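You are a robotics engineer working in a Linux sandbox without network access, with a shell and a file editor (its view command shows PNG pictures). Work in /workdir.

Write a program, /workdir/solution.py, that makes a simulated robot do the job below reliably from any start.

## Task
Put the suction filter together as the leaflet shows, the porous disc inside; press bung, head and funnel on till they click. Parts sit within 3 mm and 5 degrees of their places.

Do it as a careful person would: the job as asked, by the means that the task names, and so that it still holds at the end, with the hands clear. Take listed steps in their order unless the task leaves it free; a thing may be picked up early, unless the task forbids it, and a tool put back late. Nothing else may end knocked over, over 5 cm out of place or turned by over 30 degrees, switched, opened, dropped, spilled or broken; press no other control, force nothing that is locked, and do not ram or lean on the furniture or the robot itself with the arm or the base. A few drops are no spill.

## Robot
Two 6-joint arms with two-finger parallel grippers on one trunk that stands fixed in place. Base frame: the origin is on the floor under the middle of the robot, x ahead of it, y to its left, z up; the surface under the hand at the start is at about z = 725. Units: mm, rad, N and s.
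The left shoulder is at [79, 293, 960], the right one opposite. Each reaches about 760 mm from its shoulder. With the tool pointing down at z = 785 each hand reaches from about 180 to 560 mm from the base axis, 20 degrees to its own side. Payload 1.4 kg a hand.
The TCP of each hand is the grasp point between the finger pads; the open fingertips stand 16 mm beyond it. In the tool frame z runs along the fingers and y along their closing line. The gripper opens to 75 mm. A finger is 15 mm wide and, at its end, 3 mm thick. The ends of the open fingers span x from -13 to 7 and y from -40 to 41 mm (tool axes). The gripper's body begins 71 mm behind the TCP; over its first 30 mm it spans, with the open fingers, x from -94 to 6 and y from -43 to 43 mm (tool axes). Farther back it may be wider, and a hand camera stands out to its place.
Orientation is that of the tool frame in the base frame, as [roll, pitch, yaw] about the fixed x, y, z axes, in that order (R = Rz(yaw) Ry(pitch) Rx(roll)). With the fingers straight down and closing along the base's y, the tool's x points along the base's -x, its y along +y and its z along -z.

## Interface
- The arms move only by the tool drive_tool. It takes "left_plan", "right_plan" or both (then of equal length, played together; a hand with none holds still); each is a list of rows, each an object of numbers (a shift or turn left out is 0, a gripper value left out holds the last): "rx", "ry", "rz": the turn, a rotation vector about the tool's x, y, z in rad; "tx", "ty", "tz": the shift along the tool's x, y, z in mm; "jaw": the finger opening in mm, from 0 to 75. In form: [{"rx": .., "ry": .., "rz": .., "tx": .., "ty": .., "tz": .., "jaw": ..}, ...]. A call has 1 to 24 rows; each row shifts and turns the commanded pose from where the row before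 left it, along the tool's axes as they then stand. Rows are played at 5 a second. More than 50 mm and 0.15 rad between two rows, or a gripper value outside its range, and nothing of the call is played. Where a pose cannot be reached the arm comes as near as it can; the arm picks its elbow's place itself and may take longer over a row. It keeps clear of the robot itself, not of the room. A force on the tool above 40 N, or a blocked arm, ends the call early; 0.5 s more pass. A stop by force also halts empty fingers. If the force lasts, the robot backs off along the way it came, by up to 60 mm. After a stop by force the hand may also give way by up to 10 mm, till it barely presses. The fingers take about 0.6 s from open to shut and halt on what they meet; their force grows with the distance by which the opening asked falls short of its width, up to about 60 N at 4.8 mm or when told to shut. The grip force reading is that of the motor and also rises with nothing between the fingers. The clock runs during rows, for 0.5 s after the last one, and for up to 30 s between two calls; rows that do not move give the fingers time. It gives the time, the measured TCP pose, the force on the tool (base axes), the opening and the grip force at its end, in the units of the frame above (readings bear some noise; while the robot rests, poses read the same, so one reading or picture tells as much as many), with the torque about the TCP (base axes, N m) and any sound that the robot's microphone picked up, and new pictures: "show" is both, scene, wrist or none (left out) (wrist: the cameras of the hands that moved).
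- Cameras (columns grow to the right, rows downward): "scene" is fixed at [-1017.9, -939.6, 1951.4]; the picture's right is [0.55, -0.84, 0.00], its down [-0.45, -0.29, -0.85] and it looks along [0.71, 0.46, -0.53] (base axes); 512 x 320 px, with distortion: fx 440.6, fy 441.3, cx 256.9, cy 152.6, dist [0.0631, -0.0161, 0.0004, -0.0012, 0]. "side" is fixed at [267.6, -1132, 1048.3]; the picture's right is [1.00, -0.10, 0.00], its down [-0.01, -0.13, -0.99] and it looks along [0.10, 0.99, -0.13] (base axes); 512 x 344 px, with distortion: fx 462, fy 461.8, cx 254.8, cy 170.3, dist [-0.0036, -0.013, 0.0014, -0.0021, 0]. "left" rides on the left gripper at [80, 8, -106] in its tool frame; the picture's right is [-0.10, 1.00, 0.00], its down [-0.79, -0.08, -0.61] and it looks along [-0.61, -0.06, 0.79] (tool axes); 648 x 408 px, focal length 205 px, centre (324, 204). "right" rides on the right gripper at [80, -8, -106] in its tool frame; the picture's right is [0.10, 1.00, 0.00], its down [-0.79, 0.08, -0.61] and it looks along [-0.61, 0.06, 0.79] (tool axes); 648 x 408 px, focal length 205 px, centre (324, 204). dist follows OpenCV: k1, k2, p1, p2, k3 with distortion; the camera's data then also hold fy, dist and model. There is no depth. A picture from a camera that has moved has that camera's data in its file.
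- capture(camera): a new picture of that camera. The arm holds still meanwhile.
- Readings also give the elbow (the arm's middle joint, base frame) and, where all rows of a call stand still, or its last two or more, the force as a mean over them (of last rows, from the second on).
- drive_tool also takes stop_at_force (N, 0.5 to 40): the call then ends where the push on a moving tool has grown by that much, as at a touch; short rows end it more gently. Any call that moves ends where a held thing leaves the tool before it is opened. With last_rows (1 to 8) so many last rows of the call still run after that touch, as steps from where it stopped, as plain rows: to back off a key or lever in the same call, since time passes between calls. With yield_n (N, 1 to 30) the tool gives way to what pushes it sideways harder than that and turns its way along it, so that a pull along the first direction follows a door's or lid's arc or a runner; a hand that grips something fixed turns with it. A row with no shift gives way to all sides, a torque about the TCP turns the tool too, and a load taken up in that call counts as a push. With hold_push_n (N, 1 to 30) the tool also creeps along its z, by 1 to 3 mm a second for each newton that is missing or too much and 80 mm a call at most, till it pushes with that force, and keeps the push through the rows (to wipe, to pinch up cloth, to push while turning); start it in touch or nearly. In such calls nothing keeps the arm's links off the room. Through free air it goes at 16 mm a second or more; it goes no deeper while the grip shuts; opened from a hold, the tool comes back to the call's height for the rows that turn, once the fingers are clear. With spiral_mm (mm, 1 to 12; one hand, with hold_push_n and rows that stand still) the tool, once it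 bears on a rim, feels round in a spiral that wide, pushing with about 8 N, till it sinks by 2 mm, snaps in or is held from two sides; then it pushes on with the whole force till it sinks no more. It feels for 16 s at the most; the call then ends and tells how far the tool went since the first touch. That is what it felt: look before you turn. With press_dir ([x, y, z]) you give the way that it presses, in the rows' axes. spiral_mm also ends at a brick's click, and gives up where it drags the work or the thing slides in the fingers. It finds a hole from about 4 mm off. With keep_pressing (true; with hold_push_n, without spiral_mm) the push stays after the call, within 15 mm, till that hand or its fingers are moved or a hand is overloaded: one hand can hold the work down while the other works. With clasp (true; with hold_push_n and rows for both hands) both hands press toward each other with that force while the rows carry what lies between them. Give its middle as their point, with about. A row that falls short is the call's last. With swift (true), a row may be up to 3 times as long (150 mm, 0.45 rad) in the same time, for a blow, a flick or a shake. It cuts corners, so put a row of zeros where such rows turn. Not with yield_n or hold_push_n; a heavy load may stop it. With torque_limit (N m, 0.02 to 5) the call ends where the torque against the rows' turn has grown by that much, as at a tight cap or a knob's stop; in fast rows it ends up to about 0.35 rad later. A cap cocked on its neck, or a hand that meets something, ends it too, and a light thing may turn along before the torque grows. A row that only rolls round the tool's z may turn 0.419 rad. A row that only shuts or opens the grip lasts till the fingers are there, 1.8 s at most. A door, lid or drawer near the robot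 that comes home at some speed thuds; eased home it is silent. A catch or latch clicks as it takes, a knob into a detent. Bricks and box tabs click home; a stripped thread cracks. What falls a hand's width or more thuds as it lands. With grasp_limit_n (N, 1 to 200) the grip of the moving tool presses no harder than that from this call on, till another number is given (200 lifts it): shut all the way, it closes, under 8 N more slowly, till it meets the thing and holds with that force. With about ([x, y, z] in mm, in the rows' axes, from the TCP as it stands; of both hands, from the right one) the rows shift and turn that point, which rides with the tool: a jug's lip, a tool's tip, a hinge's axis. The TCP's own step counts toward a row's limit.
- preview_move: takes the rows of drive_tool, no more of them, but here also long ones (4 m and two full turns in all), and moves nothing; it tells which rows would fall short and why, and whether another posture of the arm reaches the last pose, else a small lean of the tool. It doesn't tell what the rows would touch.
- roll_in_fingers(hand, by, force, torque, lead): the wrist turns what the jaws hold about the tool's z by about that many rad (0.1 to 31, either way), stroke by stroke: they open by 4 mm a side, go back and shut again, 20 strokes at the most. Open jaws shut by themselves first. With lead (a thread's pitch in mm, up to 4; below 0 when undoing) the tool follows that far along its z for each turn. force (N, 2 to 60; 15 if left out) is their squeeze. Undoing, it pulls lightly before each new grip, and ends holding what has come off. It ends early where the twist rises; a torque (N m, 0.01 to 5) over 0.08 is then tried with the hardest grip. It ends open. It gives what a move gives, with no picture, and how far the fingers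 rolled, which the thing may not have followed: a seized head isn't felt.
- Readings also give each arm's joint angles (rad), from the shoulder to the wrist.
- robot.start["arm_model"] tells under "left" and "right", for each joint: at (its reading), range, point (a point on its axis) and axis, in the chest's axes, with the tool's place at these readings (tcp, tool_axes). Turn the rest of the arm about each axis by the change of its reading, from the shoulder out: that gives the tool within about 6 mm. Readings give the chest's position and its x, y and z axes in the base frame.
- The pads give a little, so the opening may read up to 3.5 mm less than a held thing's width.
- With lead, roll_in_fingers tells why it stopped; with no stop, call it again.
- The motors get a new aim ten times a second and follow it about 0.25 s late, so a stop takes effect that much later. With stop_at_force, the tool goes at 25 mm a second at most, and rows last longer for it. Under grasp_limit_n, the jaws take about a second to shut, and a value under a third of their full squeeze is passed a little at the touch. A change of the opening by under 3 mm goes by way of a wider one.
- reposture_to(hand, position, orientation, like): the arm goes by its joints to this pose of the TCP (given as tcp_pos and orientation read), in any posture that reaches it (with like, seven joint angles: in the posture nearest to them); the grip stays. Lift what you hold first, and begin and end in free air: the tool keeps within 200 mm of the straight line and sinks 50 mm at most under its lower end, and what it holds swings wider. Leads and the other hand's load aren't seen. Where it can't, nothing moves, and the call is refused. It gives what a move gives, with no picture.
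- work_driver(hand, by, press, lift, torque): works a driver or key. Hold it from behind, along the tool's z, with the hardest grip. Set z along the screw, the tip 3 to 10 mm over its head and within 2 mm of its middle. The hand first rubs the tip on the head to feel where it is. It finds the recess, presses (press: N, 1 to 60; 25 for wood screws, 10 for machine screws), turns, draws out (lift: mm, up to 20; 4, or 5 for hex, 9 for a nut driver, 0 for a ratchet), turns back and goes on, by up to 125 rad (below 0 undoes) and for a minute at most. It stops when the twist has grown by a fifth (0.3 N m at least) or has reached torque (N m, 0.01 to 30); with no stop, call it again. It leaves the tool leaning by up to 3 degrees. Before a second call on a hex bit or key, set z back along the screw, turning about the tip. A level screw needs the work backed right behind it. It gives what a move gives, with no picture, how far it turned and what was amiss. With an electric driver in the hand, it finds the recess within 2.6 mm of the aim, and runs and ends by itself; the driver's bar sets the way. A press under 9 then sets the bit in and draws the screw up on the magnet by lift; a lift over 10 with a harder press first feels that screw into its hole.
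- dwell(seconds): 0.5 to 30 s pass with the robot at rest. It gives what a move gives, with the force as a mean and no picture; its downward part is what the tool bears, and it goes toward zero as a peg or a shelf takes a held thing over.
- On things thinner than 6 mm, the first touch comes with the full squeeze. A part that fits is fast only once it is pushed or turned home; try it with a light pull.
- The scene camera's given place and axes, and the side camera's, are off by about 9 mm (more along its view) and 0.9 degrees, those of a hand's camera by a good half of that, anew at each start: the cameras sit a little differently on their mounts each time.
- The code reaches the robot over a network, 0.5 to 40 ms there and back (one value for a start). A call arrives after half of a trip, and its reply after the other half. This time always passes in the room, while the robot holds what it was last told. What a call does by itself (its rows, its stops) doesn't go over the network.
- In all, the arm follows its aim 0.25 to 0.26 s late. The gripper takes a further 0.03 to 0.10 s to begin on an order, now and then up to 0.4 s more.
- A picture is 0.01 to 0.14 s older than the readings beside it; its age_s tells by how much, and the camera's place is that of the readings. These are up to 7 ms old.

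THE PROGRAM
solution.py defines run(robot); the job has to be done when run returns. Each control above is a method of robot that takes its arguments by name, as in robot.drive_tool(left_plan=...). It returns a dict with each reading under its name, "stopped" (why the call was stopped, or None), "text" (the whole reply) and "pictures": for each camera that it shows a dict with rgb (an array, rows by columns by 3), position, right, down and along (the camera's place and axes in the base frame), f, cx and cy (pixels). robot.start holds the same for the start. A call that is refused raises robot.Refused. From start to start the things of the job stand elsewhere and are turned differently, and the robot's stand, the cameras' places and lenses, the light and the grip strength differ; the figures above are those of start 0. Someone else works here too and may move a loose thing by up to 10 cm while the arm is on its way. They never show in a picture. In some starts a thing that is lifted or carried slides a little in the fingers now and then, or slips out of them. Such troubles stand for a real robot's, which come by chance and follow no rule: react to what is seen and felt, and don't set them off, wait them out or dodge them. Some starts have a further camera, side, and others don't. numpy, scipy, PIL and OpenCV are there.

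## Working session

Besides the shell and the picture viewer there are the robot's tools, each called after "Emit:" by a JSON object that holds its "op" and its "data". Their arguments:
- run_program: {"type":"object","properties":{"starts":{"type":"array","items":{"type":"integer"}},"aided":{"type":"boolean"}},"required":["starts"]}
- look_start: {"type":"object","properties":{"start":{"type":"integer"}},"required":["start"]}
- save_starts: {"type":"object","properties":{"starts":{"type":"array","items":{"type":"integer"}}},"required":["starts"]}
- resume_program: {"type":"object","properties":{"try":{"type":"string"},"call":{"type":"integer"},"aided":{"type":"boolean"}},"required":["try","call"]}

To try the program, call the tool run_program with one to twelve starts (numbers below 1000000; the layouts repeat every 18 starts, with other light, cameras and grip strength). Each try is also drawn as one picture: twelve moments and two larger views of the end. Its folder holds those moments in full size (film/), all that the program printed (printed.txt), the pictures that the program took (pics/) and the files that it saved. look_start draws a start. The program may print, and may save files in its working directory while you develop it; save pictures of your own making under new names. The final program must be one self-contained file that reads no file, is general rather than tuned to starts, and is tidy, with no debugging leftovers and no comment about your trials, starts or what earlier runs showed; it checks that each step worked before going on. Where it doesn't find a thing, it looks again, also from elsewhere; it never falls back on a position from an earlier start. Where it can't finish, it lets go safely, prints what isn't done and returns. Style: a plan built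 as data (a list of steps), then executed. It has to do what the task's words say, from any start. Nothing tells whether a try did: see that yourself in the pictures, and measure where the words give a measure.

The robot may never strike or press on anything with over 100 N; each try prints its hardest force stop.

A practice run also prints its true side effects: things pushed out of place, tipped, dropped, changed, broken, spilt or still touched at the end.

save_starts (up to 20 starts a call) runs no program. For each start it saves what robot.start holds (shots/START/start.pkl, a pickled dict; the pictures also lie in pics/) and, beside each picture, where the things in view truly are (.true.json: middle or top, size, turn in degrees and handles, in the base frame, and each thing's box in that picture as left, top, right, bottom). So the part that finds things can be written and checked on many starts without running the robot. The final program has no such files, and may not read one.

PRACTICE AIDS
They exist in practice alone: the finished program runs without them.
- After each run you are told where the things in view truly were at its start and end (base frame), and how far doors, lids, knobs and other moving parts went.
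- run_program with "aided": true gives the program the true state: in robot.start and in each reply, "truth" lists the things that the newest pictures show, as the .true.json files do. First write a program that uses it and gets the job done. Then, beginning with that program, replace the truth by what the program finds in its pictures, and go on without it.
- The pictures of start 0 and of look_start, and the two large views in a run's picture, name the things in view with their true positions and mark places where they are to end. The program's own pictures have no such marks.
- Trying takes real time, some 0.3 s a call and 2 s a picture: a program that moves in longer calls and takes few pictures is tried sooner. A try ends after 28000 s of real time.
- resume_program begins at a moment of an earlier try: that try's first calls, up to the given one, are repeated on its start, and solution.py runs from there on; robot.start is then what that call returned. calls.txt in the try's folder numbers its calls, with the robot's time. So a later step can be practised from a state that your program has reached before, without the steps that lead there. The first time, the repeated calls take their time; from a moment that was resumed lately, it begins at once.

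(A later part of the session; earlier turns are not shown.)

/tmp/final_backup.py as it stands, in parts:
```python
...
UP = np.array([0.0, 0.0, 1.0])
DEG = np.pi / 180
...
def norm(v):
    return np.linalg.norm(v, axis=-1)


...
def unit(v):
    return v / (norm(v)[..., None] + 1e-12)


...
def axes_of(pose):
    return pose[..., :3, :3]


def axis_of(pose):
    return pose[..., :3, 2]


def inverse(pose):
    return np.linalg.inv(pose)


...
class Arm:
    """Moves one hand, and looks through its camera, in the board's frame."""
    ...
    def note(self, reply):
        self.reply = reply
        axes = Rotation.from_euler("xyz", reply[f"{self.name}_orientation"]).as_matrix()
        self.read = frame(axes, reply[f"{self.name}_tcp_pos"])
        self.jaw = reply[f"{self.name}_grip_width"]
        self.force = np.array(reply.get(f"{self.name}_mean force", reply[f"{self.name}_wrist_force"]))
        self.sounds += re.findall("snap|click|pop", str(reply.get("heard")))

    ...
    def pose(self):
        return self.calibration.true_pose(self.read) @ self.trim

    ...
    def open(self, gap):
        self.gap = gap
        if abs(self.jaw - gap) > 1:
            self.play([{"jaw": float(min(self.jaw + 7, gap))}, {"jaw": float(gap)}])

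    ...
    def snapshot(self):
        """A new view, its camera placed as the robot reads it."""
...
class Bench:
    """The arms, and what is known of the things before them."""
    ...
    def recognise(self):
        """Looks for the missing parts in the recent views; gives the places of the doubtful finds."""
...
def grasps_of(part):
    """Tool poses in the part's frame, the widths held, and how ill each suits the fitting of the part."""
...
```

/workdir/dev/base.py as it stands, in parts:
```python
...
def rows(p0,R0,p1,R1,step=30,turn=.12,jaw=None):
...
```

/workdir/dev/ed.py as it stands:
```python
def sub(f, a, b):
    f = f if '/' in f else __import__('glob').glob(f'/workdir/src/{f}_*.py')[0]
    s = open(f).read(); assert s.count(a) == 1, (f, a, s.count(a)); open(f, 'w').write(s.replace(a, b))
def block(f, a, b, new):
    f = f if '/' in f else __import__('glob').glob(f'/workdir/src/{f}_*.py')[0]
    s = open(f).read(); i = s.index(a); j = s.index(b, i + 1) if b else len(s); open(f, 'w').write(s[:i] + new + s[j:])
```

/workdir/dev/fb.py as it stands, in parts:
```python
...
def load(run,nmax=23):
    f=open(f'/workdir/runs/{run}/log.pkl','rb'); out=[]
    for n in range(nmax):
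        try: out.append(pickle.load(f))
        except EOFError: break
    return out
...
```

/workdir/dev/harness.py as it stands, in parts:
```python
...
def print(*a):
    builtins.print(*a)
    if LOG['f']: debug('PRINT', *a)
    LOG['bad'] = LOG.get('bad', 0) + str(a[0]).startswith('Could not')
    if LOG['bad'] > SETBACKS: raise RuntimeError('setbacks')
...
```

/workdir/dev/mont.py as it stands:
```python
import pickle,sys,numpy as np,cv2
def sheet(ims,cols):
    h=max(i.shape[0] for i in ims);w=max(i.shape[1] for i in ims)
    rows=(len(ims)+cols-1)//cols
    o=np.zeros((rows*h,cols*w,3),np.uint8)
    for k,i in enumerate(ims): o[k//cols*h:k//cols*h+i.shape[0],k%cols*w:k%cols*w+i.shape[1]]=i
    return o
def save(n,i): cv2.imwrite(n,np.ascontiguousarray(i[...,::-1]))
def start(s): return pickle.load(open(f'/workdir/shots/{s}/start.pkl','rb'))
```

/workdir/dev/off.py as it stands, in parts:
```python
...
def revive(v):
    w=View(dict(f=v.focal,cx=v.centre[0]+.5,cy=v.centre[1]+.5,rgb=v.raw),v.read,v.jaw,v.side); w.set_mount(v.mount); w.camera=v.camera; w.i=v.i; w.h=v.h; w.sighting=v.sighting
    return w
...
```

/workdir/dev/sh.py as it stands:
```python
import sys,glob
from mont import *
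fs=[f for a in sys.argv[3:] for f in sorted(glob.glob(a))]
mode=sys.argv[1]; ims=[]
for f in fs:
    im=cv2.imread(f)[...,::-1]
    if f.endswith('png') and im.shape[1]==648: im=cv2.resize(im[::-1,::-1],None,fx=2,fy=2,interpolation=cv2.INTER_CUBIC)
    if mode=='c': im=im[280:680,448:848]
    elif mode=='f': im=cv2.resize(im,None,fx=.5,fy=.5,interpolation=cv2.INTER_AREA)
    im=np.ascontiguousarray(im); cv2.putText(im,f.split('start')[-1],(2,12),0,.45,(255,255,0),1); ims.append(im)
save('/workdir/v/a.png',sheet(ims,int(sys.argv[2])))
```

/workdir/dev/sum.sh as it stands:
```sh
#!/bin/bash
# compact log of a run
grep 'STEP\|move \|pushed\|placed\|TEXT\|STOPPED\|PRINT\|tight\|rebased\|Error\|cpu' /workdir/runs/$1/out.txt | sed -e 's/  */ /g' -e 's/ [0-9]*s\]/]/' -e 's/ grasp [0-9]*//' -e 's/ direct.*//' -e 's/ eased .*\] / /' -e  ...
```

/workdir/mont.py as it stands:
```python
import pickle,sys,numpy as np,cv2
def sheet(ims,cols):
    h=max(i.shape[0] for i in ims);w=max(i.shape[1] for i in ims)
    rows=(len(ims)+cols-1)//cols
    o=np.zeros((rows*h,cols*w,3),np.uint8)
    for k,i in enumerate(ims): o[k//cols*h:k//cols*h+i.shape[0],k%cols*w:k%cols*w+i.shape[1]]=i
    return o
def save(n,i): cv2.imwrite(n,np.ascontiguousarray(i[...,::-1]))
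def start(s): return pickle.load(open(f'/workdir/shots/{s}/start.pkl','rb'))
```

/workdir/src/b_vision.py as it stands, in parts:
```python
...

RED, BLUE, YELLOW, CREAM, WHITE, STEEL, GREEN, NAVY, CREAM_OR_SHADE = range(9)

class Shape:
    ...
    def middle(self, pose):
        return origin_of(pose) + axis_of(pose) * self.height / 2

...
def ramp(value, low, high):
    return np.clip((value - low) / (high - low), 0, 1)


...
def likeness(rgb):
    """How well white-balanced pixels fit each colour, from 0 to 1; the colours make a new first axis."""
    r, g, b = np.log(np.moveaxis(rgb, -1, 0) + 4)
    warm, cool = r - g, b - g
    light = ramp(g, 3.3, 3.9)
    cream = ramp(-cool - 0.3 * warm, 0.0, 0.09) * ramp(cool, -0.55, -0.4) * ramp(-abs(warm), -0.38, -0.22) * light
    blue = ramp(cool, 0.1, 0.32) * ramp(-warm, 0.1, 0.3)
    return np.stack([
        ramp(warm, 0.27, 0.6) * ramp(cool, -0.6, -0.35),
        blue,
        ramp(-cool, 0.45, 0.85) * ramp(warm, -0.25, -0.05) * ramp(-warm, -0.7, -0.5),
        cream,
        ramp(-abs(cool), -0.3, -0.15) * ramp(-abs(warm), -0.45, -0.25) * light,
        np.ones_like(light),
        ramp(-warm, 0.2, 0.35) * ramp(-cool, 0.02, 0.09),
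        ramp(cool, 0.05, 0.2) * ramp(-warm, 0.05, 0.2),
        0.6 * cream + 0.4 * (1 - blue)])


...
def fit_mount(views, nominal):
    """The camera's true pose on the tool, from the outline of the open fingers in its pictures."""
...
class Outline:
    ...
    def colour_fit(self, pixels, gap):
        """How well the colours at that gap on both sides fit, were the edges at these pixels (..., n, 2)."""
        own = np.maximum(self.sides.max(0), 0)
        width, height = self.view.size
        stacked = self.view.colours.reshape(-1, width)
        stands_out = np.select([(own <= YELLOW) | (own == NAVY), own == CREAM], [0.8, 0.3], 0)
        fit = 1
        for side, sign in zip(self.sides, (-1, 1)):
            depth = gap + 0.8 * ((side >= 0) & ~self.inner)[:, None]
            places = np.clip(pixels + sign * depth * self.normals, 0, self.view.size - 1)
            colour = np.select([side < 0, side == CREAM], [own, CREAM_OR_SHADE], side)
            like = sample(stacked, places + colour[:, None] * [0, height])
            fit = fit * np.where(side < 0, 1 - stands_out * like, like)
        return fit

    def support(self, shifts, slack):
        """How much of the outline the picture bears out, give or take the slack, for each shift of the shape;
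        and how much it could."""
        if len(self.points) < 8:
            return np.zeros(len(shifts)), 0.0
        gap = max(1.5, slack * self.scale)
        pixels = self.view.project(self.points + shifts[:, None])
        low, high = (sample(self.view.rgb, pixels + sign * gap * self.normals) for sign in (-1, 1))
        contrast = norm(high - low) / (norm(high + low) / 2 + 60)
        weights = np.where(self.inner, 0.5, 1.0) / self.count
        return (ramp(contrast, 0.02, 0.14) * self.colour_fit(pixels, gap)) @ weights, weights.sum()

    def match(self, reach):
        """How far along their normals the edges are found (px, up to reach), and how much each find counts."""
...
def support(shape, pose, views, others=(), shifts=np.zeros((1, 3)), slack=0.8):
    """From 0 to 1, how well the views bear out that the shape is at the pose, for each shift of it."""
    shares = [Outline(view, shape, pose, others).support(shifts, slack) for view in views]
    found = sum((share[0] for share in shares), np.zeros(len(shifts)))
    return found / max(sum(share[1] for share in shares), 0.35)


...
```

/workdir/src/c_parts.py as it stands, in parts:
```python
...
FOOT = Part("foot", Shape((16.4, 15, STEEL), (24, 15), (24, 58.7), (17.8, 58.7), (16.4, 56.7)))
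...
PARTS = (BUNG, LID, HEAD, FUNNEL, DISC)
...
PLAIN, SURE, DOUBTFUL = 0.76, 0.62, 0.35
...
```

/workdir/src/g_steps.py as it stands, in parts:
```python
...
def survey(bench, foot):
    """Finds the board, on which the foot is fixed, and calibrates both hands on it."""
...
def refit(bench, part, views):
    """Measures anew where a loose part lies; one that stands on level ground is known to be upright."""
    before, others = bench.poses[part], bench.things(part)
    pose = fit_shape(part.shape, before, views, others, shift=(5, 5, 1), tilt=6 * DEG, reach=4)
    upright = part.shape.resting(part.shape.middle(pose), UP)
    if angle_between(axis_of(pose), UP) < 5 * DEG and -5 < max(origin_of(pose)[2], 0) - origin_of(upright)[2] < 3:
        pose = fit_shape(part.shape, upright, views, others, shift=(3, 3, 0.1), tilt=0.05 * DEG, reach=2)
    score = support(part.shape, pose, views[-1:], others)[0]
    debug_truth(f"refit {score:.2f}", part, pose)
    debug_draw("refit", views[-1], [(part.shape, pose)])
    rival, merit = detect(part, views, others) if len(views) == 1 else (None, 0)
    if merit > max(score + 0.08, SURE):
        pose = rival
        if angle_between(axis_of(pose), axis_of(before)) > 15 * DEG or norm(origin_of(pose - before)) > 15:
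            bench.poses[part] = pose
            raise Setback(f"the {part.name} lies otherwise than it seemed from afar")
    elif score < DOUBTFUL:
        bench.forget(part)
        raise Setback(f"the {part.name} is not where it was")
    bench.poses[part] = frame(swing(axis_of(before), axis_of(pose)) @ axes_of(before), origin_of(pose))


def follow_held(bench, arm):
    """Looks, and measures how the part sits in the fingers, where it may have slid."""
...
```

View /workdir/v/a.png

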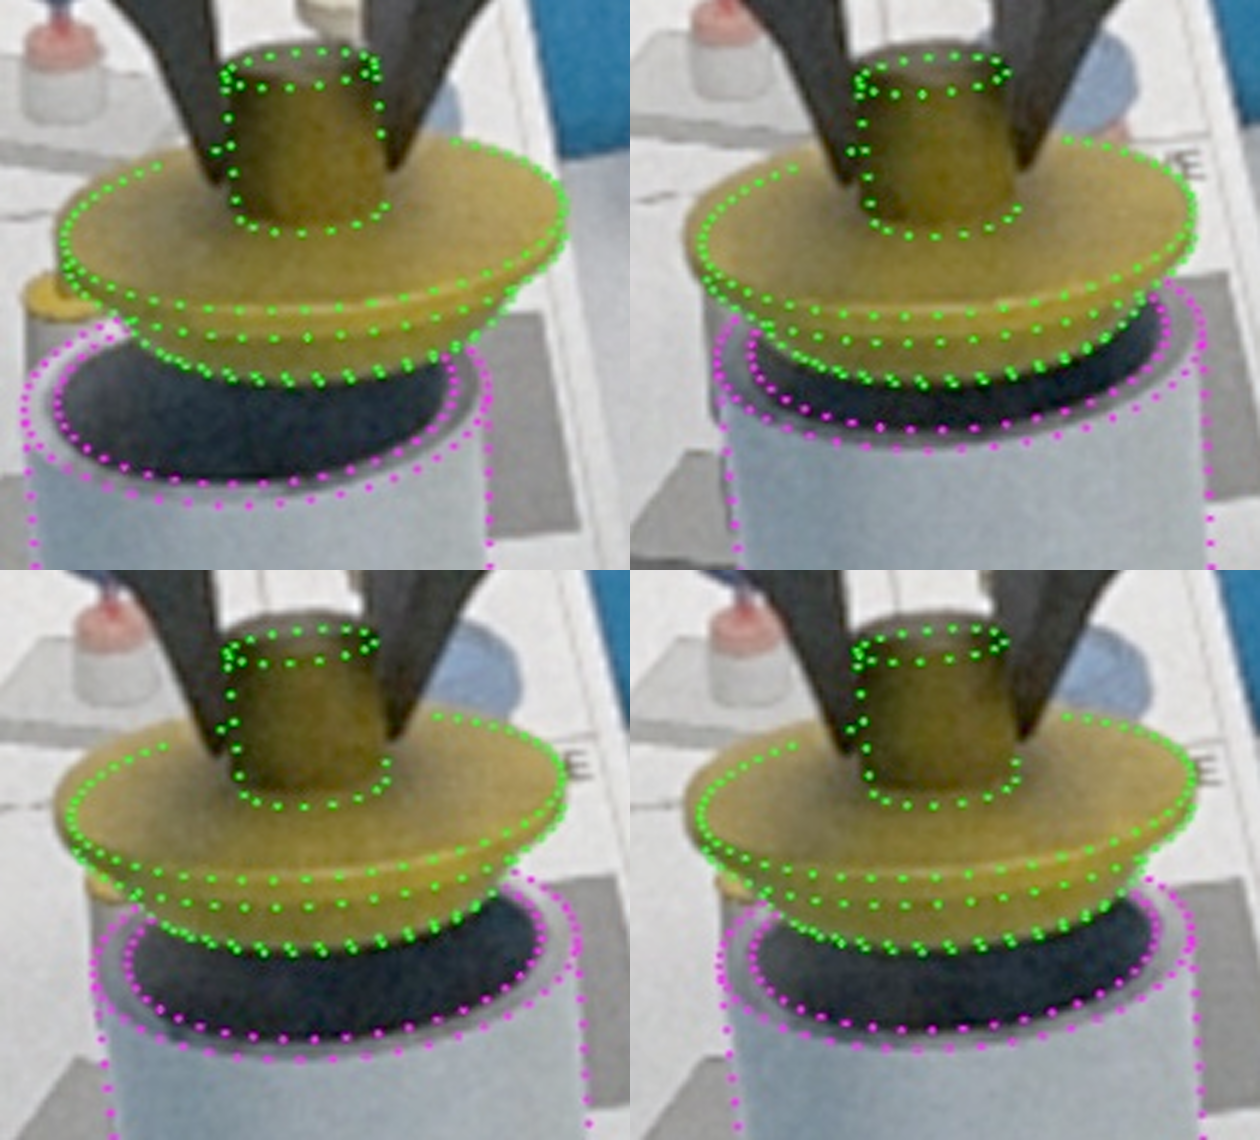

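```bash
cd /workdir; cat > dev/lidv.py <<'EOF'
from off import *
import re as RE
def it(d):
    f=open(d+'/log.pkl','rb')
    while True:
        try: yield pickle.load(f)
        except EOFError: return
def cached(run):
    fn=f'/tmp/lid_{run}.pkl'
    if not os.path.exists(fn):
        idx={}; key=None
        for l in open(f'../runs/{run}/out.txt'):
            m=RE.match(r'\[(\d+) \d+s\] move (\w+) (\d) lean (\S+) grasp (\d+)',l)
            if m: key=(int(m[1]),m[2],float(m[4]),int(m[5]))
            m=RE.match(r'\[(\d+) \d+s\] held ([a-z]+) ',l)
            if m: idx[int(m[1])]=key
        class R: pass
        out={}; first={'left':[],'right':[]}
        for i,(n,k,r) in enumerate(it('../runs/'+run)):
            if i==0:
                R.start=r; Arm.play=lambda *a,**k:None; arms={h:Arm(R,h,[]) for h in first}; continue
            for h,a in arms.items():
                if h in r['pictures']:
                    a.note(r)
                    if len(first[h])<3:
                        first[h].append(a.snapshot())
                        if len(first[h])==3: a.mount=fit_mount(first[h],a.nominal_mount)
                    elif i in idx and len(out.setdefault(idx[i],[]))<4:
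                        v=a.snapshot(); v.mount=v.camera=a.mount; v.i=i; v.h=h; v.rgb=v.colours=v.cover=None; out[idx[i]].append(v)
        pickle.dump(out,open(fn,'wb'))
    return pickle.load(open(fn,'rb'))
def track(part,key,vs):
    hold=inverse(grasps_of(part)[0][key[3]]); h0=hold; rows=[]
    for v in vs:
        v=revive(v)
        class A: pass
        class B: pass
        A.held=part; A.jaw=v.jaw; A.mount=v.mount; A.hold=hold; A.pose=inverse(h0); A.load=None; B.look=lambda a:v
        try: follow_held(B,A)
        except Setback: return None
        hold=A.hold; f=unit((axes_of(A.pose)@[-80,0,116])*[1,1,0]); M=np.array([f,np.cross(UP,f)*v.side,UP]); p=A.pose@hold
        rows.append(np.r_[M@part.shape.middle(p)-[0,0,part.shape.height/2],(M@axis_of(p))[:2]/DEG,support(part.shape,hold,[v])[0]])
    return np.array(rows)
def one(run):
    return [(run,key,track(PART,key,vs)) for key,vs in cached(run).items() if key[1]==PART.name and len(vs)==4 and abs(key[2])<=60]
if __name__=='__main__':
    from multiprocessing import Pool
    cv2.setNumThreads(1)
    PART={p.name:p for p in PARTS}[sys.argv[1]]
    runs=[os.path.basename(r) for p in sys.argv[2:] for r in sorted(glob.glob(f'/workdir/runs/{p}*'))]
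    with Pool(2) as p: R=[x for r in p.map(one,runs) for x in r if x[2] is not None]
    for lo,hi in ((-30,12),(12,22),(22,32),(32,61)):
        S=np.array([x[2] for x in R if lo<=x[1][2]<hi])
        if len(S): print(lo,hi,len(S),'last mean',np.median(S[:,-1],0),'sd',S[:,-1].std(0),'look sd',np.sqrt(S.var(1).mean(0)))
    for x in sorted(R,key=lambda x:-np.ptp(x[2][:,0]))[:6]: print(x[0],x[1],'f',x[2][:,0],'last',x[2][-1])
EOF
cd dev; time python lidv.py lid 027 028 030 031 034 035 036 037
```

```text
-30 12 1 last mean [-0.62  0.29  0.56  0.33  0.23  0.79] sd [0. 0. 0. 0. 0. 0.] look sd [0.09 0.09 0.13 0.1  0.43 0.03]
12 22 29 last mean [ 0.19 -0.06  0.22 -0.54 -0.26  0.74] sd [0.94 0.09 0.94 0.75 0.33 0.04] look sd [0.26 0.07 0.39 0.32 0.18 0.04]
22 32 39 last mean [ 0.41 -0.11  0.04 -0.82 -0.03  0.73] sd [1.02 0.2  0.73 0.52 0.21 0.07] look sd [0.28 0.05 0.24 0.25 0.14 0.04]
32 61 13 last mean [ 0.54 -0.05 -0.71 -0.52 -0.13  0.76] sd [1.68 0.5  1.23 0.56 0.61 0.06] look sd [0.5  0.12 0.47 0.56 0.4  0.03]
037_start5554 (211, 'lid', 40.0, 14) f [1.03 3.52 2.34 5.06] last [ 5.06 -1.91 -2.6   0.52  2.12  0.6 ]
030_start53 (241, 'lid', 20.0, 10) f [1.68 2.52 2.89 3.15] last [ 3.15 -0.04 -0.48 -2.45 -0.7   0.71]
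035_start3002 (218, 'lid', 20.0, 10) f [-0.21  0.76  1.1   1.14] last [ 1.14 -0.05 -0.79 -1.58 -0.11  0.73]
037_start5221 (236, 'lid', 25.0, 11) f [-0.03  0.93  1.16  1.29] last [ 1.29  0.02  0.38 -1.34  0.15  0.75]
028_start60 (221, 'lid', 30.0, 12) f [-0.2   0.86  1.09  0.93] last [ 0.93  0.05 -0.54 -0.87 -0.16  0.76]
030_start68 (204, 'lid', 20.0, 10) f [0.17 1.07 1.34 1.44] last [ 1.44 -0.13  0.22 -1.09 -0.08  0.69]
real	0m32.637s
user	0m55.752s
sys	0m3.941s
```

```bash
cd /workdir && cat > /tmp/e.py <<'EOF'
from ed import *
sub('b', "RED, BLUE, YELLOW, CREAM, WHITE, STEEL, GREEN, NAVY, CREAM_OR_SHADE = range(9)", "RED, BLUE, YELLOW, CREAM, WHITE, STEEL, GREEN, NAVY, CREAM_OR_SHADE, YELLOW_OR_SHEEN = range(10)")
sub('b', '''    return np.stack([
        ramp(warm, 0.27''', '''    yellow = ramp(-cool, 0.45, 0.85) * ramp(warm, -0.25, -0.05) * ramp(-warm, -0.7, -0.5)
    return np.stack([
        ramp(warm, 0.27''')
sub('b', '''        ramp(-cool, 0.45, 0.85) * ramp(warm, -0.25, -0.05) * ramp(-warm, -0.7, -0.5),
''', '''        yellow,
''')
sub('b', '''        0.6 * cream + 0.4 * (1 - blue)])''', '''        0.6 * cream + 0.4 * (1 - blue),
        np.maximum(yellow, 0.6 * ramp(-cool, 0.12, 0.3) * ramp(warm, -0.1, 0.05))])''')
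sub('b', '''            colour = np.select([side < 0, side == CREAM], [own, CREAM_OR_SHADE], side)''',
'''            colour = np.select([side < 0, side == CREAM, side == YELLOW], [own, CREAM_OR_SHADE, YELLOW_OR_SHEEN], side)''')
EOF
PYTHONPATH=dev python /tmp/e.py; cd dev; python lidv.py lid 027 028 030 031 034 035 036 037;  for p in bung head disc funnel; do echo $p; python lidv.py $p 027 028 030 031 034 035 036 037; done
```

```text
-30 12 1 last mean [-0.62  0.3   0.55  0.34  0.28  0.82] sd [0. 0. 0. 0. 0. 0.] look sd [0.09 0.1  0.13 0.1  0.48 0.03]
12 22 29 last mean [ 0.23 -0.08  0.21 -0.64 -0.36  0.79] sd [0.96 0.08 0.93 0.78 0.32 0.03] look sd [0.26 0.06 0.38 0.27 0.17 0.03]
22 32 39 last mean [ 0.36 -0.12  0.13 -0.85 -0.03  0.79] sd [1.04 0.2  0.72 0.51 0.21 0.05] look sd [0.26 0.04 0.22 0.24 0.14 0.03]
32 61 13 last mean [ 0.53 -0.05 -0.46 -0.54 -0.13  0.8 ] sd [1.12 0.16 1.13 0.55 0.17 0.05] look sd [0.3  0.04 0.33 0.28 0.16 0.03]
030_start53 (241, 'lid', 20.0, 10) f [1.83 2.91 3.12 3.25] last [ 3.25 -0.04 -0.52 -2.77 -0.67  0.78]
035_start3002 (218, 'lid', 20.0, 10) f [-0.17  0.8   1.13  1.15] last [ 1.15 -0.07 -0.79 -1.61 -0.14  0.78]
034_start1024 (232, 'lid', 40.0, 14) f [-0.64  0.61  0.62  0.3 ] last [ 0.3  -0.01 -1.11 -0.69 -0.19  0.75]
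037_start5221 (236, 'lid', 25.0, 11) f [0.04 1.01 1.21 1.29] last [ 1.29  0.02  0.37 -1.35  0.17  0.82]
030_start68 (204, 'lid', 20.0, 10) f [0.26 1.13 1.36 1.47] last [ 1.47 -0.15  0.27 -1.5  -0.39  0.76]
028_start55 (223, 'lid', 25.0, 11) f [0.24 1.25 1.41 1.27] last [ 1.27 -0.1   0.07 -1.01 -0.03  0.84]
bung
-30 12 1 last mean [ 0.07 -0.13 -0.54 -1.29  0.94  0.91] sd [0. 0. 0. 0. 0. 0.] look sd [0.03 0.04 0.06 0.35 0.26 0.01]
12 22 28 last mean [-0.28 -0.17  0.95 -0.16  0.06  0.84] sd [0.87 0.15 0.62 0.96 0.35 0.03] look sd [0.24 0.04 0.12 0.45 0.13 0.02]
22 32 28 last mean [-0.12 -0.15  0.06  0.08 -0.1   0.81] sd [1.24 0.19 1.18 0.48 0.23 0.04] look sd [0.24 0.04 0.1  0.27 0.1  0.04]
32 61 26 last mean [ 0.08 -0.18 -0.12 -0.3  -0.05  0.81] sd [3.28 0.17 0.67 0.7  0.3  0.06] look sd [0.41 0.05 0.12 0.32 0.12 0.05]
030_start64 (22, 'bung', 50.0, 35) f [ 0.1  -0.59 -1.25 -2.6 ] last [-2.6  -0.15  1.96  1.11  0.54  0.8 ]
036_start4211 (55, 'bung', 50.0, 16) f [-0.62 -1.92 -2.24 -2.66] last [-2.66 -0.09  0.42  1.72 -0.12  0.7 ]
031_start1010 (80, 'bung', 45.0, 15) f [13.49 14.98 15.45 15.48] last [15.48  0.06 -0.09 -1.03  0.04  0.62]
037_start5443 (56, 'bung', 55.0, 17) f [0.18 1.66 2.01 1.93] last [ 1.93 -0.25  0.07 -0.79  0.25  0.7 ]
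031_start1008 (22, 'bung', 20.0, 10) f [-0.03  1.5   1.8   1.68] last [ 1.68 -0.07  0.91  3.39 -0.16  0.87]
037_start5999 (56, 'bung', 50.0, 16) f [-0.42 -1.3  -1.8  -1.99] last [-1.99 -0.07  0.27  1.58 -0.59  0.79]
head
-30 12 2 last mean [-0.62 -0.1   1.64  0.05  0.07  0.9 ] sd [0.18 0.58 1.34 0.73 2.06 0.  ] look sd [0.2  0.04 0.22 0.2  0.16 0.11]
12 22 29 last mean [ 0.63 -0.17  0.25 -0.31 -0.02  0.73] sd [1.1  0.19 0.82 0.21 0.7  0.05] look sd [0.13 0.06 0.08 0.07 0.1  0.04]
22 32 43 last mean [-0.76 -0.16  0.78  0.01  0.04  0.63] sd [1.11 0.22 2.59 0.52 0.58 0.1 ] look sd [0.2  0.05 0.88 0.21 0.08 0.06]
32 61 8 last mean [-1.3  -0.08  0.01 -0.15 -0.04  0.54] sd [1.26 0.15 1.14 1.06 0.46 0.07] look sd [0.5  0.05 0.57 0.49 0.13 0.06]
028_start59 (136, 'head', 35.0, 13) f [-1.17  1.77  1.75  1.94] last [ 1.94 -0.33 -3.   -2.46  0.36  0.67]
037_start5554 (67, 'head', 30.0, 12) f [ 0.49 -0.57 -0.76 -0.8 ] last [-0.8  -0.68  2.69  0.09  0.74  0.47]
034_start1024 (94, 'head', 45.0, 15) f [-0.52 -0.84 -0.7  -1.57] last [-1.57 -0.03 -0.75  1.69 -0.65  0.43]
036_start3016 (73, 'head', 30.0, 12) f [-2.19 -2.92 -3.03 -3.11] last [-3.11 -0.2   1.23  0.22  0.47  0.51]
030_start64 (74, 'head', 30.0, 12) f [-1.96 -2.75 -2.85 -2.84] last [-2.84 -0.1   1.22  0.57 -0.51  0.48]
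028_start63 (89, 'head', 25.0, 11) f [-1.48 -2.37 -2.2  -2.28] last [-2.28 -0.56  0.72  0.53 -0.65  0.55]
disc
-30 12 7 last mean [-0.64 -0.1   1.24 -0.67 -0.21  0.8 ] sd [1.64 0.05 1.61 3.87 1.26 0.09] look sd [0.28 0.08 0.65 0.95 0.64 0.05]
12 22 33 last mean [ 0.42 -0.16  1.69 -0.79 -0.43  0.77] sd [1.01 0.23 1.12 0.86 0.85 0.06] look sd [0.25 0.05 0.2  0.24 0.26 0.04]
22 32 35 last mean [-0.28 -0.17  1.43 -0.86 -0.21  0.75] sd [1.24 0.17 1.14 0.58 0.46 0.05] look sd [0.34 0.05 0.18 0.2  0.2  0.04]
32 61 9 last mean [-0.05 -0.08  1.62 -0.24 -0.01  0.72] sd [1.02 0.1  1.28 0.49 0.83 0.03] look sd [0.2  0.05 0.1  0.18 0.18 0.04]
030_start53 (161, 'disc', 30.0, 12) f [-0.72 -1.47 -2.06 -2.67] last [-2.67 -0.09  1.43 -1.07 -0.12  0.75]
031_start1021 (145, 'disc', 25.0, 11) f [-1.02 -1.73 -2.24 -2.69] last [-2.69 -0.2   1.11 -0.06 -0.11  0.84]
035_start3001 (139, 'disc', 25.0, 11) f [ 0.05 -0.31 -0.86 -1.37] last [-1.37 -0.01  1.99  0.67  0.33  0.76]
027_start53 (185, 'disc', 25.0, 11) f [ 0.94  0.52  0.09 -0.47] last [-0.47 -0.13  3.14 -1.28 -0.42  0.79]
037_start5443 (163, 'disc', 20.0, 10) f [0.73 1.59 1.86 2.12] last [ 2.12 -0.35 -0.99 -2.49 -2.54  0.69]
035_start3009 (145, 'disc', -15.0, 22) f [-0.23 -1.04 -1.28 -1.6 ] last [-1.6  -0.1   4.49  3.41 -2.38  0.81]
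funnel
-30 12 8 last mean [-0.19 -0.34 -0.22  0.39  0.45  0.9 ] sd [0.83 0.26 0.93 0.49 0.48 0.03] look sd [0.18 0.08 0.11 0.29 0.15 0.02]
12 22 39 last mean [ 0.33 -0.14  0.19 -0.25 -0.13  0.83] sd [0.97 0.2  2.28 0.47 0.25 0.03] look sd [0.14 0.03 0.85 0.22 0.07 0.03]
22 32 26 last mean [ 0.34 -0.14 -0.21 -0.01 -0.12  0.78] sd [1.12 0.15 1.5  0.51 0.32 0.02] look sd [0.28 0.04 0.43 0.24 0.07 0.03]
32 61 9 last mean [-0.83 -0.17  0.12  0.19 -0.13  0.68] sd [1.7  0.08 3.11 1.91 0.27 0.05] look sd [0.46 0.04 1.05 0.75 0.13 0.05]
028_start55 (181, 'funnel', 45.0, 15) f [-0.68  1.69  2.38  2.55] last [ 2.55 -0.14 -8.03 -5.76 -0.19  0.8 ]
037_start5554 (155, 'funnel', 30.0, 12) f [-0.06 -1.32 -3.03 -2.97] last [-2.97 -0.52  0.26  1.96  0.    0.75]
035_start3000 (175, 'funnel', 20.0, 10) f [4.55 3.24 3.14 3.2 ] last [ 3.2  -0.14  5.18 -0.67 -0.06  0.76]
036_start3027 (237, 'funnel', -10.0, 23) f [-1.03 -1.2  -1.24 -1.99] last [-1.99 -0.11  0.19  1.78  0.1   0.9 ]
031_start1009 (190, 'funnel', 45.0, 15) f [1.58 2.5  2.32 2.18] last [ 2.18 -0.17  4.08  0.19 -0.56  0.7 ]
034_start2006 (173, 'funnel', 25.0, 11) f [1.28 0.56 0.43 0.36] last [ 0.36 -0.12  2.51 -0.39 -0.42  0.75]
```

```bash
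cd /workdir; cat > dev/margins.py <<'EOF'
import glob,re,sys,numpy as np
np.set_printoptions(precision=2,suppress=True,linewidth=200)
D={}
for p in sys.argv[1:]:
  for r in sorted(glob.glob(f'/workdir/runs/{p}*')):
    sc=None; name=r.split('/')[-1].replace('_start','_')
    for l in open(r+'/out.txt'):
        m=re.match(r'\[(\d+) \d+s\] +(.*)',l)
        if not m: continue
        n,w=int(m[1]),m[2].split()
        if w[0]=='held' and w[1][0]=='0': sc=float(w[1])
        elif w[0]=='held': D.setdefault(('held',w[1]),[]).append((sc,name,n))
        elif w[0]=='refit': D.setdefault(('refit',w[2]),[]).append((float(w[1]),name,n))
        elif w[0]=='placed': D.setdefault(('placed',re.search(r'\] ([a-z]+) ',m[2])[1]),[]).append((float(w[1]),name,n))
        elif w[0]=='detected': D.setdefault(('detected',w[1]),[]).append((float(w[2]),name,n))
        elif w[0]=='check' and float(w[3])>.4: D.setdefault(('check',w[1]),[]).append((float(w[2]),name,n))
for k,v in sorted(D.items()):
    v.sort(); seen=[]; o=[]
    for s,r,n in v:
        if r not in seen and (k[0]!='check' or s>.2): seen.append(r); o.append(f'{s} {r}@{n}')
    print(*k,len(v),np.percentile([x[0] for x in v],[2,10,50]),' | '.join(o[:4]))
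EOF
python dev/margins.py 027 028 030 031 034 035 036 037; dev/sum.sh 037_start5110 150 | sed -n 16,70p
```

```text
check bung 339 [0.68 0.87 0.93] 0.4 028_59@27 | 0.77 028_64@25 | 0.8 030_64@25 | 0.8 036_3016@25
check disc 714 [0.59 0.69 0.82] 0.5 034_2001@193 | 0.53 031_1009@162 | 0.53 037_5221@148 | 0.54 034_2010@27
check funnel 648 [0.67 0.79 0.87] 0.56 037_5221@35 | 0.62 036_3016@73 | 0.65 028_55@137 | 0.65 031_1021@103
check head 491 [0.46 0.74 0.86] 0.21 031_1020@161 | 0.48 037_5999@135 | 0.49 031_1010@58 | 0.53 027_54@119
check lid 820 [0.76 0.85 0.91] 0.43 037_5003@99 | 0.45 034_1025@103 | 0.46 027_53@123 | 0.47 030_53@101
detected bung 114 [0.82 0.84 0.9 ] 0.78 030_79@56 | 0.78 037_5443@22 | 0.81 034_1015@22 | 0.83 028_61@22
detected disc 91 [0.62 0.72 0.79] 0.59 036_4544@22 | 0.66 031_1013@22 | 0.67 028_64@22 | 0.67 030_64@22
detected funnel 101 [0.43 0.6  0.84] 0.36 037_5110@258 | 0.6 036_4544@22 | 0.64 027_44@22 | 0.64 036_3014@22
detected head 188 [0.3  0.48 0.69] 0.22 031_1012@85 | 0.25 034_1024@89 | 0.27 027_44@129 | 0.28 027_54@178
detected lid 97 [0.24 0.86 0.9 ] 0.24 027_54@369 | 0.24 031_1010@343 | 0.74 037_5554@211 | 0.78 035_3008@22
held bung 390 [0.7  0.79 0.86] 0.63 031_1010@109 | 0.66 037_5021@63 | 0.68 037_5443@81 | 0.69 036_4211@81
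held disc 354 [0.65 0.68 0.75] 0.58 035_3009@160 | 0.62 035_3006@155 | 0.63 034_2003@200 | 0.63 037_5443@183
held funnel 338 [0.68 0.75 0.83] 0.64 037_5221@212 | 0.66 035_3007@205 | 0.67 034_1024@215 | 0.67 035_3004@218
held head 339 [0.48 0.53 0.71] 0.43 034_1024@125 | 0.44 028_64@332 | 0.47 030_64@98 | 0.47 037_5554@94
held lid 339 [0.58 0.64 0.76] 0.54 035_3008@220 | 0.56 037_5554@229 | 0.57 035_3011@258 | 0.57 037_5999@317
placed bung 83 [0.88 0.89 0.94] 0.87 035_3004@80 | 0.88 030_64@74 | 0.88 035_3006@66 | 0.88 037_5554@67
placed disc 84 [0.76 0.8  0.89] 0.72 035_3006@168 | 0.75 027_47@203 | 0.76 028_55@181 | 0.76 035_3011@203
placed funnel 82 [0.73 0.76 0.83] 0.72 034_1022@201 | 0.73 036_3014@226 | 0.73 036_3015@208 | 0.74 028_60@221
placed head 82 [0.71 0.79 0.85] 0.69 034_1018@111 | 0.7 030_82@113 | 0.71 037_5554@115 | 0.72 036_3016@123
placed lid 83 [0.97 1.03 1.11] 0.93 037_5554@304 | 0.97 028_61@293 | 0.97 036_3016@247 | 0.99 030_82@233
refit bung 331 [0.83 0.88 0.92] 0.45 028_59@27 | 0.77 031_1010@56 | 0.82 030_53@66 | 0.83 027_53@35
refit disc 269 [0.52 0.61 0.74] 0.42 030_71@171 | 0.45 030_53@171 | 0.46 028_55@153 | 0.46 034_2001@193
refit funnel 258 [0.78 0.82 0.89] 0.73 027_44@228 | 0.77 027_54@276 | 0.77 036_3016@169 | 0.78 028_66@176
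refit head 273 [0.6  0.66 0.83] 0.44 027_54@126 | 0.59 031_1017@96 | 0.6 031_1020@139 | 0.6 035_3008@96
refit lid 270 [0.77 0.84 0.91] 0.58 037_5554@224 | 0.7 034_1024@247 | 0.73 028_61@266 | 0.76 028_70@252
[172] pushed 1.6 2
[175] placed 0.92 [-0.08 -0.69 0.17] disc [ 25.88 -0.23 107.48] tilt 0.2 [-0.02 -0.22] 
[175] STEP put the funnel on the head 1
[175] move funnel 0 lean 45.0 costs 1.8 7.9 9.7
[180] PRINT Could not put the funnel on the head this time: the funnel lies otherwise than it seemed from afar.
[180] STEP put the funnel on the head 2
[180] move funnel 0 lean -30.0 costs inf inf inf
[180] move funnel 0 lean -30.0 costs inf inf inf
[186] PRINT The funnel is no longer where it was.
[186] PRINT Could not put the funnel on the head this time: no hand can get at the funnel.
[186] STEP put the funnel on the head 3
[195] move funnel 0 lean 45.0 costs 1.8 7.9 9.7
[214] STOPPED stopped in row 12 (left hand): the held thing left the tool; the commanded pose is now the measured one
[214] thud
[214] PRINT Could not put the funnel on the head this time: the left arm was stopped (stopped in row 12 (left hand): the held thing left the tool; the
[214] STEP put the funnel on the head 4
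[219] move funnel 0 lean 45.0 costs 1.9 7.9 9.8
[236] STOPPED stopped in row 13 (left hand): the held thing left the tool; the commanded pose is now the measured one
[236] thud
[236] PRINT Could not put the funnel on the head this time: the left arm was stopped (stopped in row 13 (left hand): the held thing left the tool; the
[236] STEP put the funnel on the head 5
[241] move funnel 0 lean 45.0 costs 1.9 7.9 9.8
[244] PRINT Could not put the funnel on the head this time: the funnel lies otherwise than it seemed from afar.
[244] STEP put the funnel on the head 6
[244] move funnel 1 lean 45.0 costs 5.0 8.1 13.1
[249] PRINT The funnel is no longer where it was.
[249] PRINT Could not put the funnel on the head this time: something has been moved.
[249] STEP put the funnel on the head 7
[261] move funnel 0 lean 45.0 costs 1.9 7.9 9.8
[266] PRINT Could not put the funnel on the head this time: the funnel lies otherwise than it seemed from afar.
[266] STEP put the funnel on the head 8
[266] move funnel 1 lean 55.0 costs 6.0 10.9 16.9
[271] PRINT The funnel is no longer where it was.
[271] PRINT Could not put the funnel on the head this time: something has been moved.
[271] STEP put the funnel on the head 9
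[280] move funnel 0 lean 45.0 costs 1.9 7.9 9.8
[320] snap
[321] pushed -0.3 3
[324] placed 0.85 [-0.01 -0.15 -0.23] funnel [ 25.13 -1.24 139.25] tilt 1.4 [ 0.89 -1.1 ] 
[324] STEP put the lid on the funnel 1
[324] move lid 1 lean 40.0 costs 2.1 6.9 9.0
[365] pushed 1.9 3
[368] placed 1.13 [-1.12 -0.47 0.62] lid [ 23.85 0.41 183.04] tilt 0.1 [0. 0.14] 
[368] STEP take the hands away 1
[370] PRINT The suction filter is put together.
[370] cpu 106.133579284
```

```bash
cd /workdir; awk '{n=substr($1,2)+0} n==180 || n==244 || n==266 || (n>=249 && n<=261)' runs/037_start5110/out.txt | grep funnel | sed 's/  */ /g' | cut -c1-120 | awk '!/^\[[0-9]* [0-9]*s\] funnel/ || $NF>0.45' | head -60; python dev/sh.py f 2 'runs/037_start5110/d180_refit.jpg' 'runs/037_start5110/d244_refit.jpg' 'runs/034_start1024/d125_base.jpg' 'runs/030_start71/d171_refit.jpg'
```

```text
[180 293s] check funnel 0.91 0.84
[180 293s] refit 0.89 funnel [ 29.88 193.37 45.77] tilt 0.0 [-0. -0.02] 
[180 293s] funnel 0.93 [ 30.57 193.04 44.85] [ 0.01 -0.01 1. ] 0.92
[180 293s] funnel 0.91 [ 30.57 193.04 44.85] [ 0.01 -0.01 1. ] 0.92
[180 293s] funnel 0.85 [ 217.28 -460.67 47.05] [-0. -0.07 1. ] 0.99
[180 293s] funnel 0.55 [ 32.43 -442.1 38.21] [-0. 0.08 -1. ] 0.64
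[180 293s] funnel 0.55 [ 66.02 -438.38 38.56] [ 0.01 0.08 -1. ] 0.65
[180 293s] PRINT Could not put the funnel on the head this time: the funnel lies otherwise than it seemed from afar.
[180 293s] STEP put the funnel on the head 2
[180 293s] move funnel 0 lean -30.0 grasp 0 costs inf inf inf direct [inf inf]
[180 293s] move funnel 0 lean -30.0 grasp 0 costs inf inf inf direct [inf inf]
[244 413s] check funnel 0.85 0.78
[244 413s] refit 0.86 funnel [ 44.51 186.19 45.77] tilt 0.0 [-0.01 -0.03] 
[244 413s] funnel 0.9 [ 45.05 185.95 45.07] [ 0.01 -0.01 1. ] 0.92
[244 413s] funnel 0.89 [ 161.44 -378.53 43.96] [-0.08 0.09 0.99] 0.95
[244 413s] funnel 0.78 [ 45.05 185.95 45.07] [ 0.01 -0.01 1. ] 0.92
[244 413s] PRINT Could not put the funnel on the head this time: the funnel lies otherwise than it seemed from afar.
[244 413s] STEP put the funnel on the head 6
[244 413s] move funnel 1 lean 45.0 grasp 34 costs 5.0 8.1 13.1 direct [ inf 13.12]
[249 423s] check funnel 0.13 0.79
[249 423s] PRINT The funnel is no longer where it was.
[249 423s] PRINT Could not put the funnel on the head this time: something has been moved.
[249 423s] STEP put the funnel on the head 7
[249 423s] funnel 0.68 [ 130.51 -382.09 40.44] [0.16 0.93 0.34] 0.51
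[249 423s] detected funnel 0.45
[252 429s] funnel 0.47 [ 82.95 -430.86 46.4 ] [ 0.55 -0. 0.84] 0.49
[252 429s] detected funnel 0.43
[255 437s] funnel 0.46 [ 225.3 -171.5 43.06] [-0.81 0.27 -0.52] 0.46
[255 437s] detected funnel 0.4
[258 447s] detected funnel 0.36
[261 457s] funnel 0.93 [ 46.17 187.97 45.5 ] [-0. -0.02 1. ] 0.95
[261 457s] funnel 0.87 [ 45.2 185.49 46.9 ] [-0.01 -0.03 1. ] 0.96
[261 457s] funnel 0.82 [ 44.42 182.34 49.32] [ 0.01 -0.12 0.99] 0.91
[261 457s] funnel 0.34 [ 53.48 205.17 35.01] [ 0.4 0.9 -0.15] 0.53
[261 457s] funnel 0.39 [ 26.5 4.39 137.06] [ 0.33 -0.12 0.94] 0.66
[261 457s] detected funnel 0.96
[261 457s] found funnel [ 45.2 185.49 46.9 ] tilt 1.6 [-0.5 -1.49] 
[261 457s] move funnel 0 lean 45.0 grasp 15 costs 1.9 7.9 9.8 direct [ 9.8 14.27]
[266 467s] check funnel 0.83 0.82
[266 467s] refit 0.89 funnel [ 44.76 186.45 45.74] tilt 0.0 [-0.01 -0.01] 
[266 467s] funnel 0.93 [ 160.58 -363.32 44.17] [-0.09 0.06 0.99] 0.9
[266 467s] funnel 0.88 [ 45.46 186.16 44.84] [ 0.01 -0.01 1. ] 0.91
[266 467s] funnel 0.88 [ 171.61 -396.48 44.28] [-0.02 -0.09 1. ] 0.99
[266 467s] PRINT Could not put the funnel on the head this time: the funnel lies otherwise than it seemed from afar.
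[266 467s] STEP put the funnel on the head 8
[266 467s] move funnel 1 lean 55.0 grasp 36 costs 6.0 10.9 16.9 direct [ inf 16.88]
```

View /workdir/v/a.png

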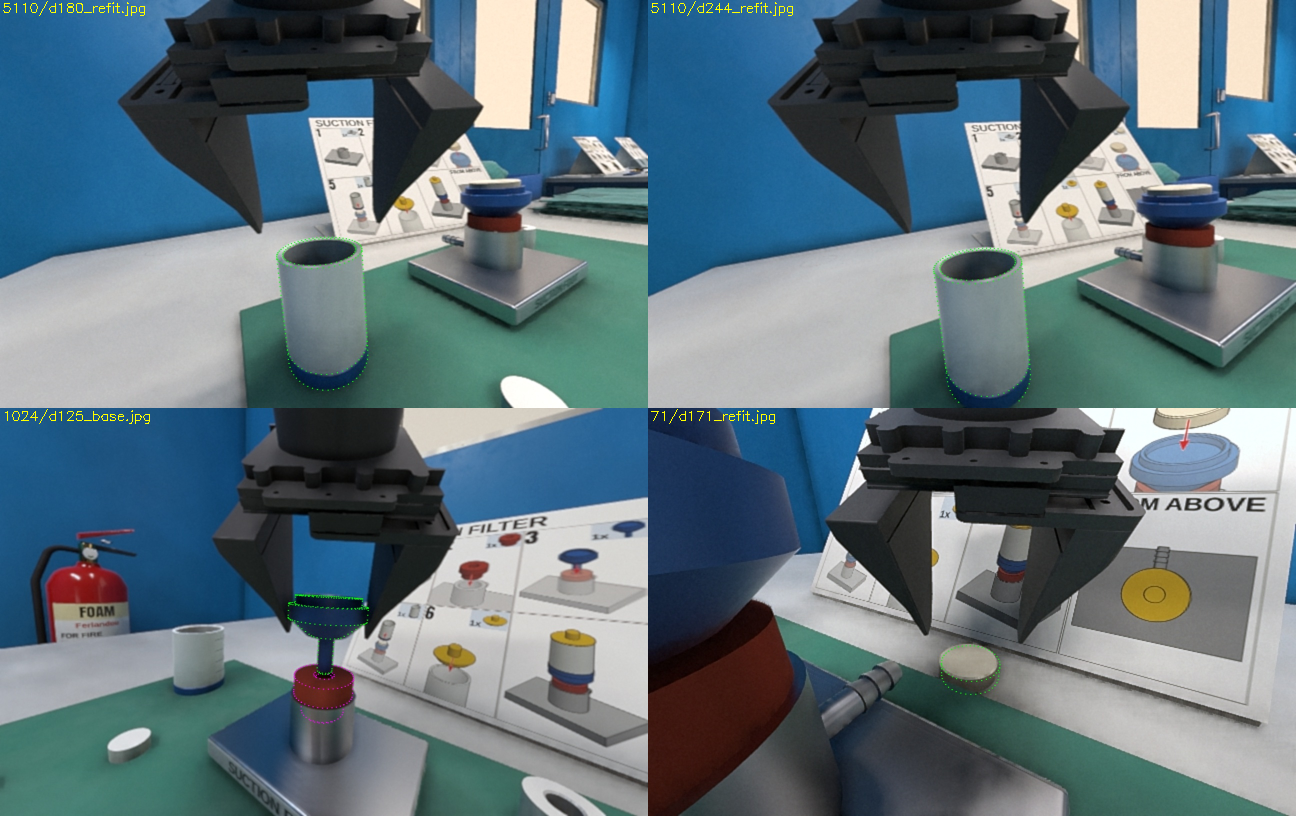

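```bash
cd /workdir && cat > /tmp/e.py <<'EOF'
from ed import *
sub('b', '''        and how much it could."""''', '''        and how much it could. What shows very small counts less."""''')
sub('b', "weights = np.where(self.inner, 0.5, 1.0) / self.count", "weights = np.where(self.inner, 0.5, 1.0) * ramp(self.scale, 0.28, 0.5) / self.count")
sub('g', "    if merit > max(score + 0.08, SURE):\n", "    if merit > max(score + 0.08, SURE) and norm(part.shape.middle(rival) - part.shape.middle(before)) < 60:\n")
sub('b', '''            colour = np.select([side < 0, side == CREAM, side == YELLOW], [own, CREAM_OR_SHADE, YELLOW_OR_SHEEN], side)''',
'''            colour = np.select([side < 0, side == CREAM, side == YELLOW],
                               [own, CREAM_OR_SHADE, YELLOW_OR_SHEEN], side)''')
EOF
PYTHONPATH=dev python /tmp/e.py; cat > dev/resurvey.py <<'EOF'
from off import *
import re as RE
from lidv import it
def one(run):
    L=[]
    for i,x in enumerate(it('../runs/'+run)):
        L.append(x)
        if i>=22: break
    class R: start=L[0][2]
    Q={h:[r for n,k,r in L[1:] if h in r['pictures']] for h in ('left','right')}
    def play(s,rows,**k):
        if k.get('show'): s.note(Q[s.name].pop(0))
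    Arm.play=play; Bench.go=lambda *a:None
    b=Bench(R); survey(b,FOOT); sc={}
    import off
    off.debug=lambda *a: sc.__setitem__(a[1],a[2]) if a[0]=='detected' else None
    b.recognise(); txt=open(f'../runs/{run}/out.txt').read(); out=[]
    for p in PARTS:
        m=RE.search(r'\] found '+p.name+r' \[(.*?)\]',txt)
        d=norm(p.shape.middle(b.poses[p])-np.array(m[1].split(),float)) if m and p in b.poses else -1
        out.append((sc[p.name],d))
    return run,np.array(out)
if __name__=='__main__':
    from multiprocessing import Pool
    cv2.setNumThreads(1)
    runs=[os.path.basename(r) for p in sys.argv[1:] for r in sorted(glob.glob(f'/workdir/runs/{p}*'))]
    with Pool(2) as p: R=p.map(one,runs)
    A=np.array([r[1] for r in R]); print([p.name for p in PARTS],'min',A[:,:,0].min(0),'med',np.median(A[:,:,0],0),'maxd',A[:,:,1].max(0))
    for r,a in R:
        if (a[:,1]<0).any() or a[:,1].max()>3: print(r,a.T)
EOF
cd dev; time python resurvey.py 028 031 034 035 036 037
```

```text
Still running in the background as job /tmp/bash_jobs.1000/fc3d24bb0881 (pid 10550).
```

```bash
cat /tmp/bash_jobs.1000/fc3d24bb0881/stdout /tmp/bash_jobs.1000/fc3d24bb0881/stderr
```

```text
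['bung', 'lid', 'head', 'funnel', 'disc'] min [0.77 0.79 0.64 0.6  0.59] med [0.9  0.9  0.85 0.84 0.79] maxd [0.33 0.63 0.23 1.32 0.61]
036_start4544 [[ 0.88  0.9   0.77  0.6   0.59]
 [ 0.02  0.01  0.02 -1.   -1.  ]]
037_start5007 [[ 0.92  0.9   0.85  0.77  0.82]
 [-1.   -1.   -1.   -1.   -1.  ]]

real	10m30.429s
user	19m45.642s
sys	0m6.963s
```

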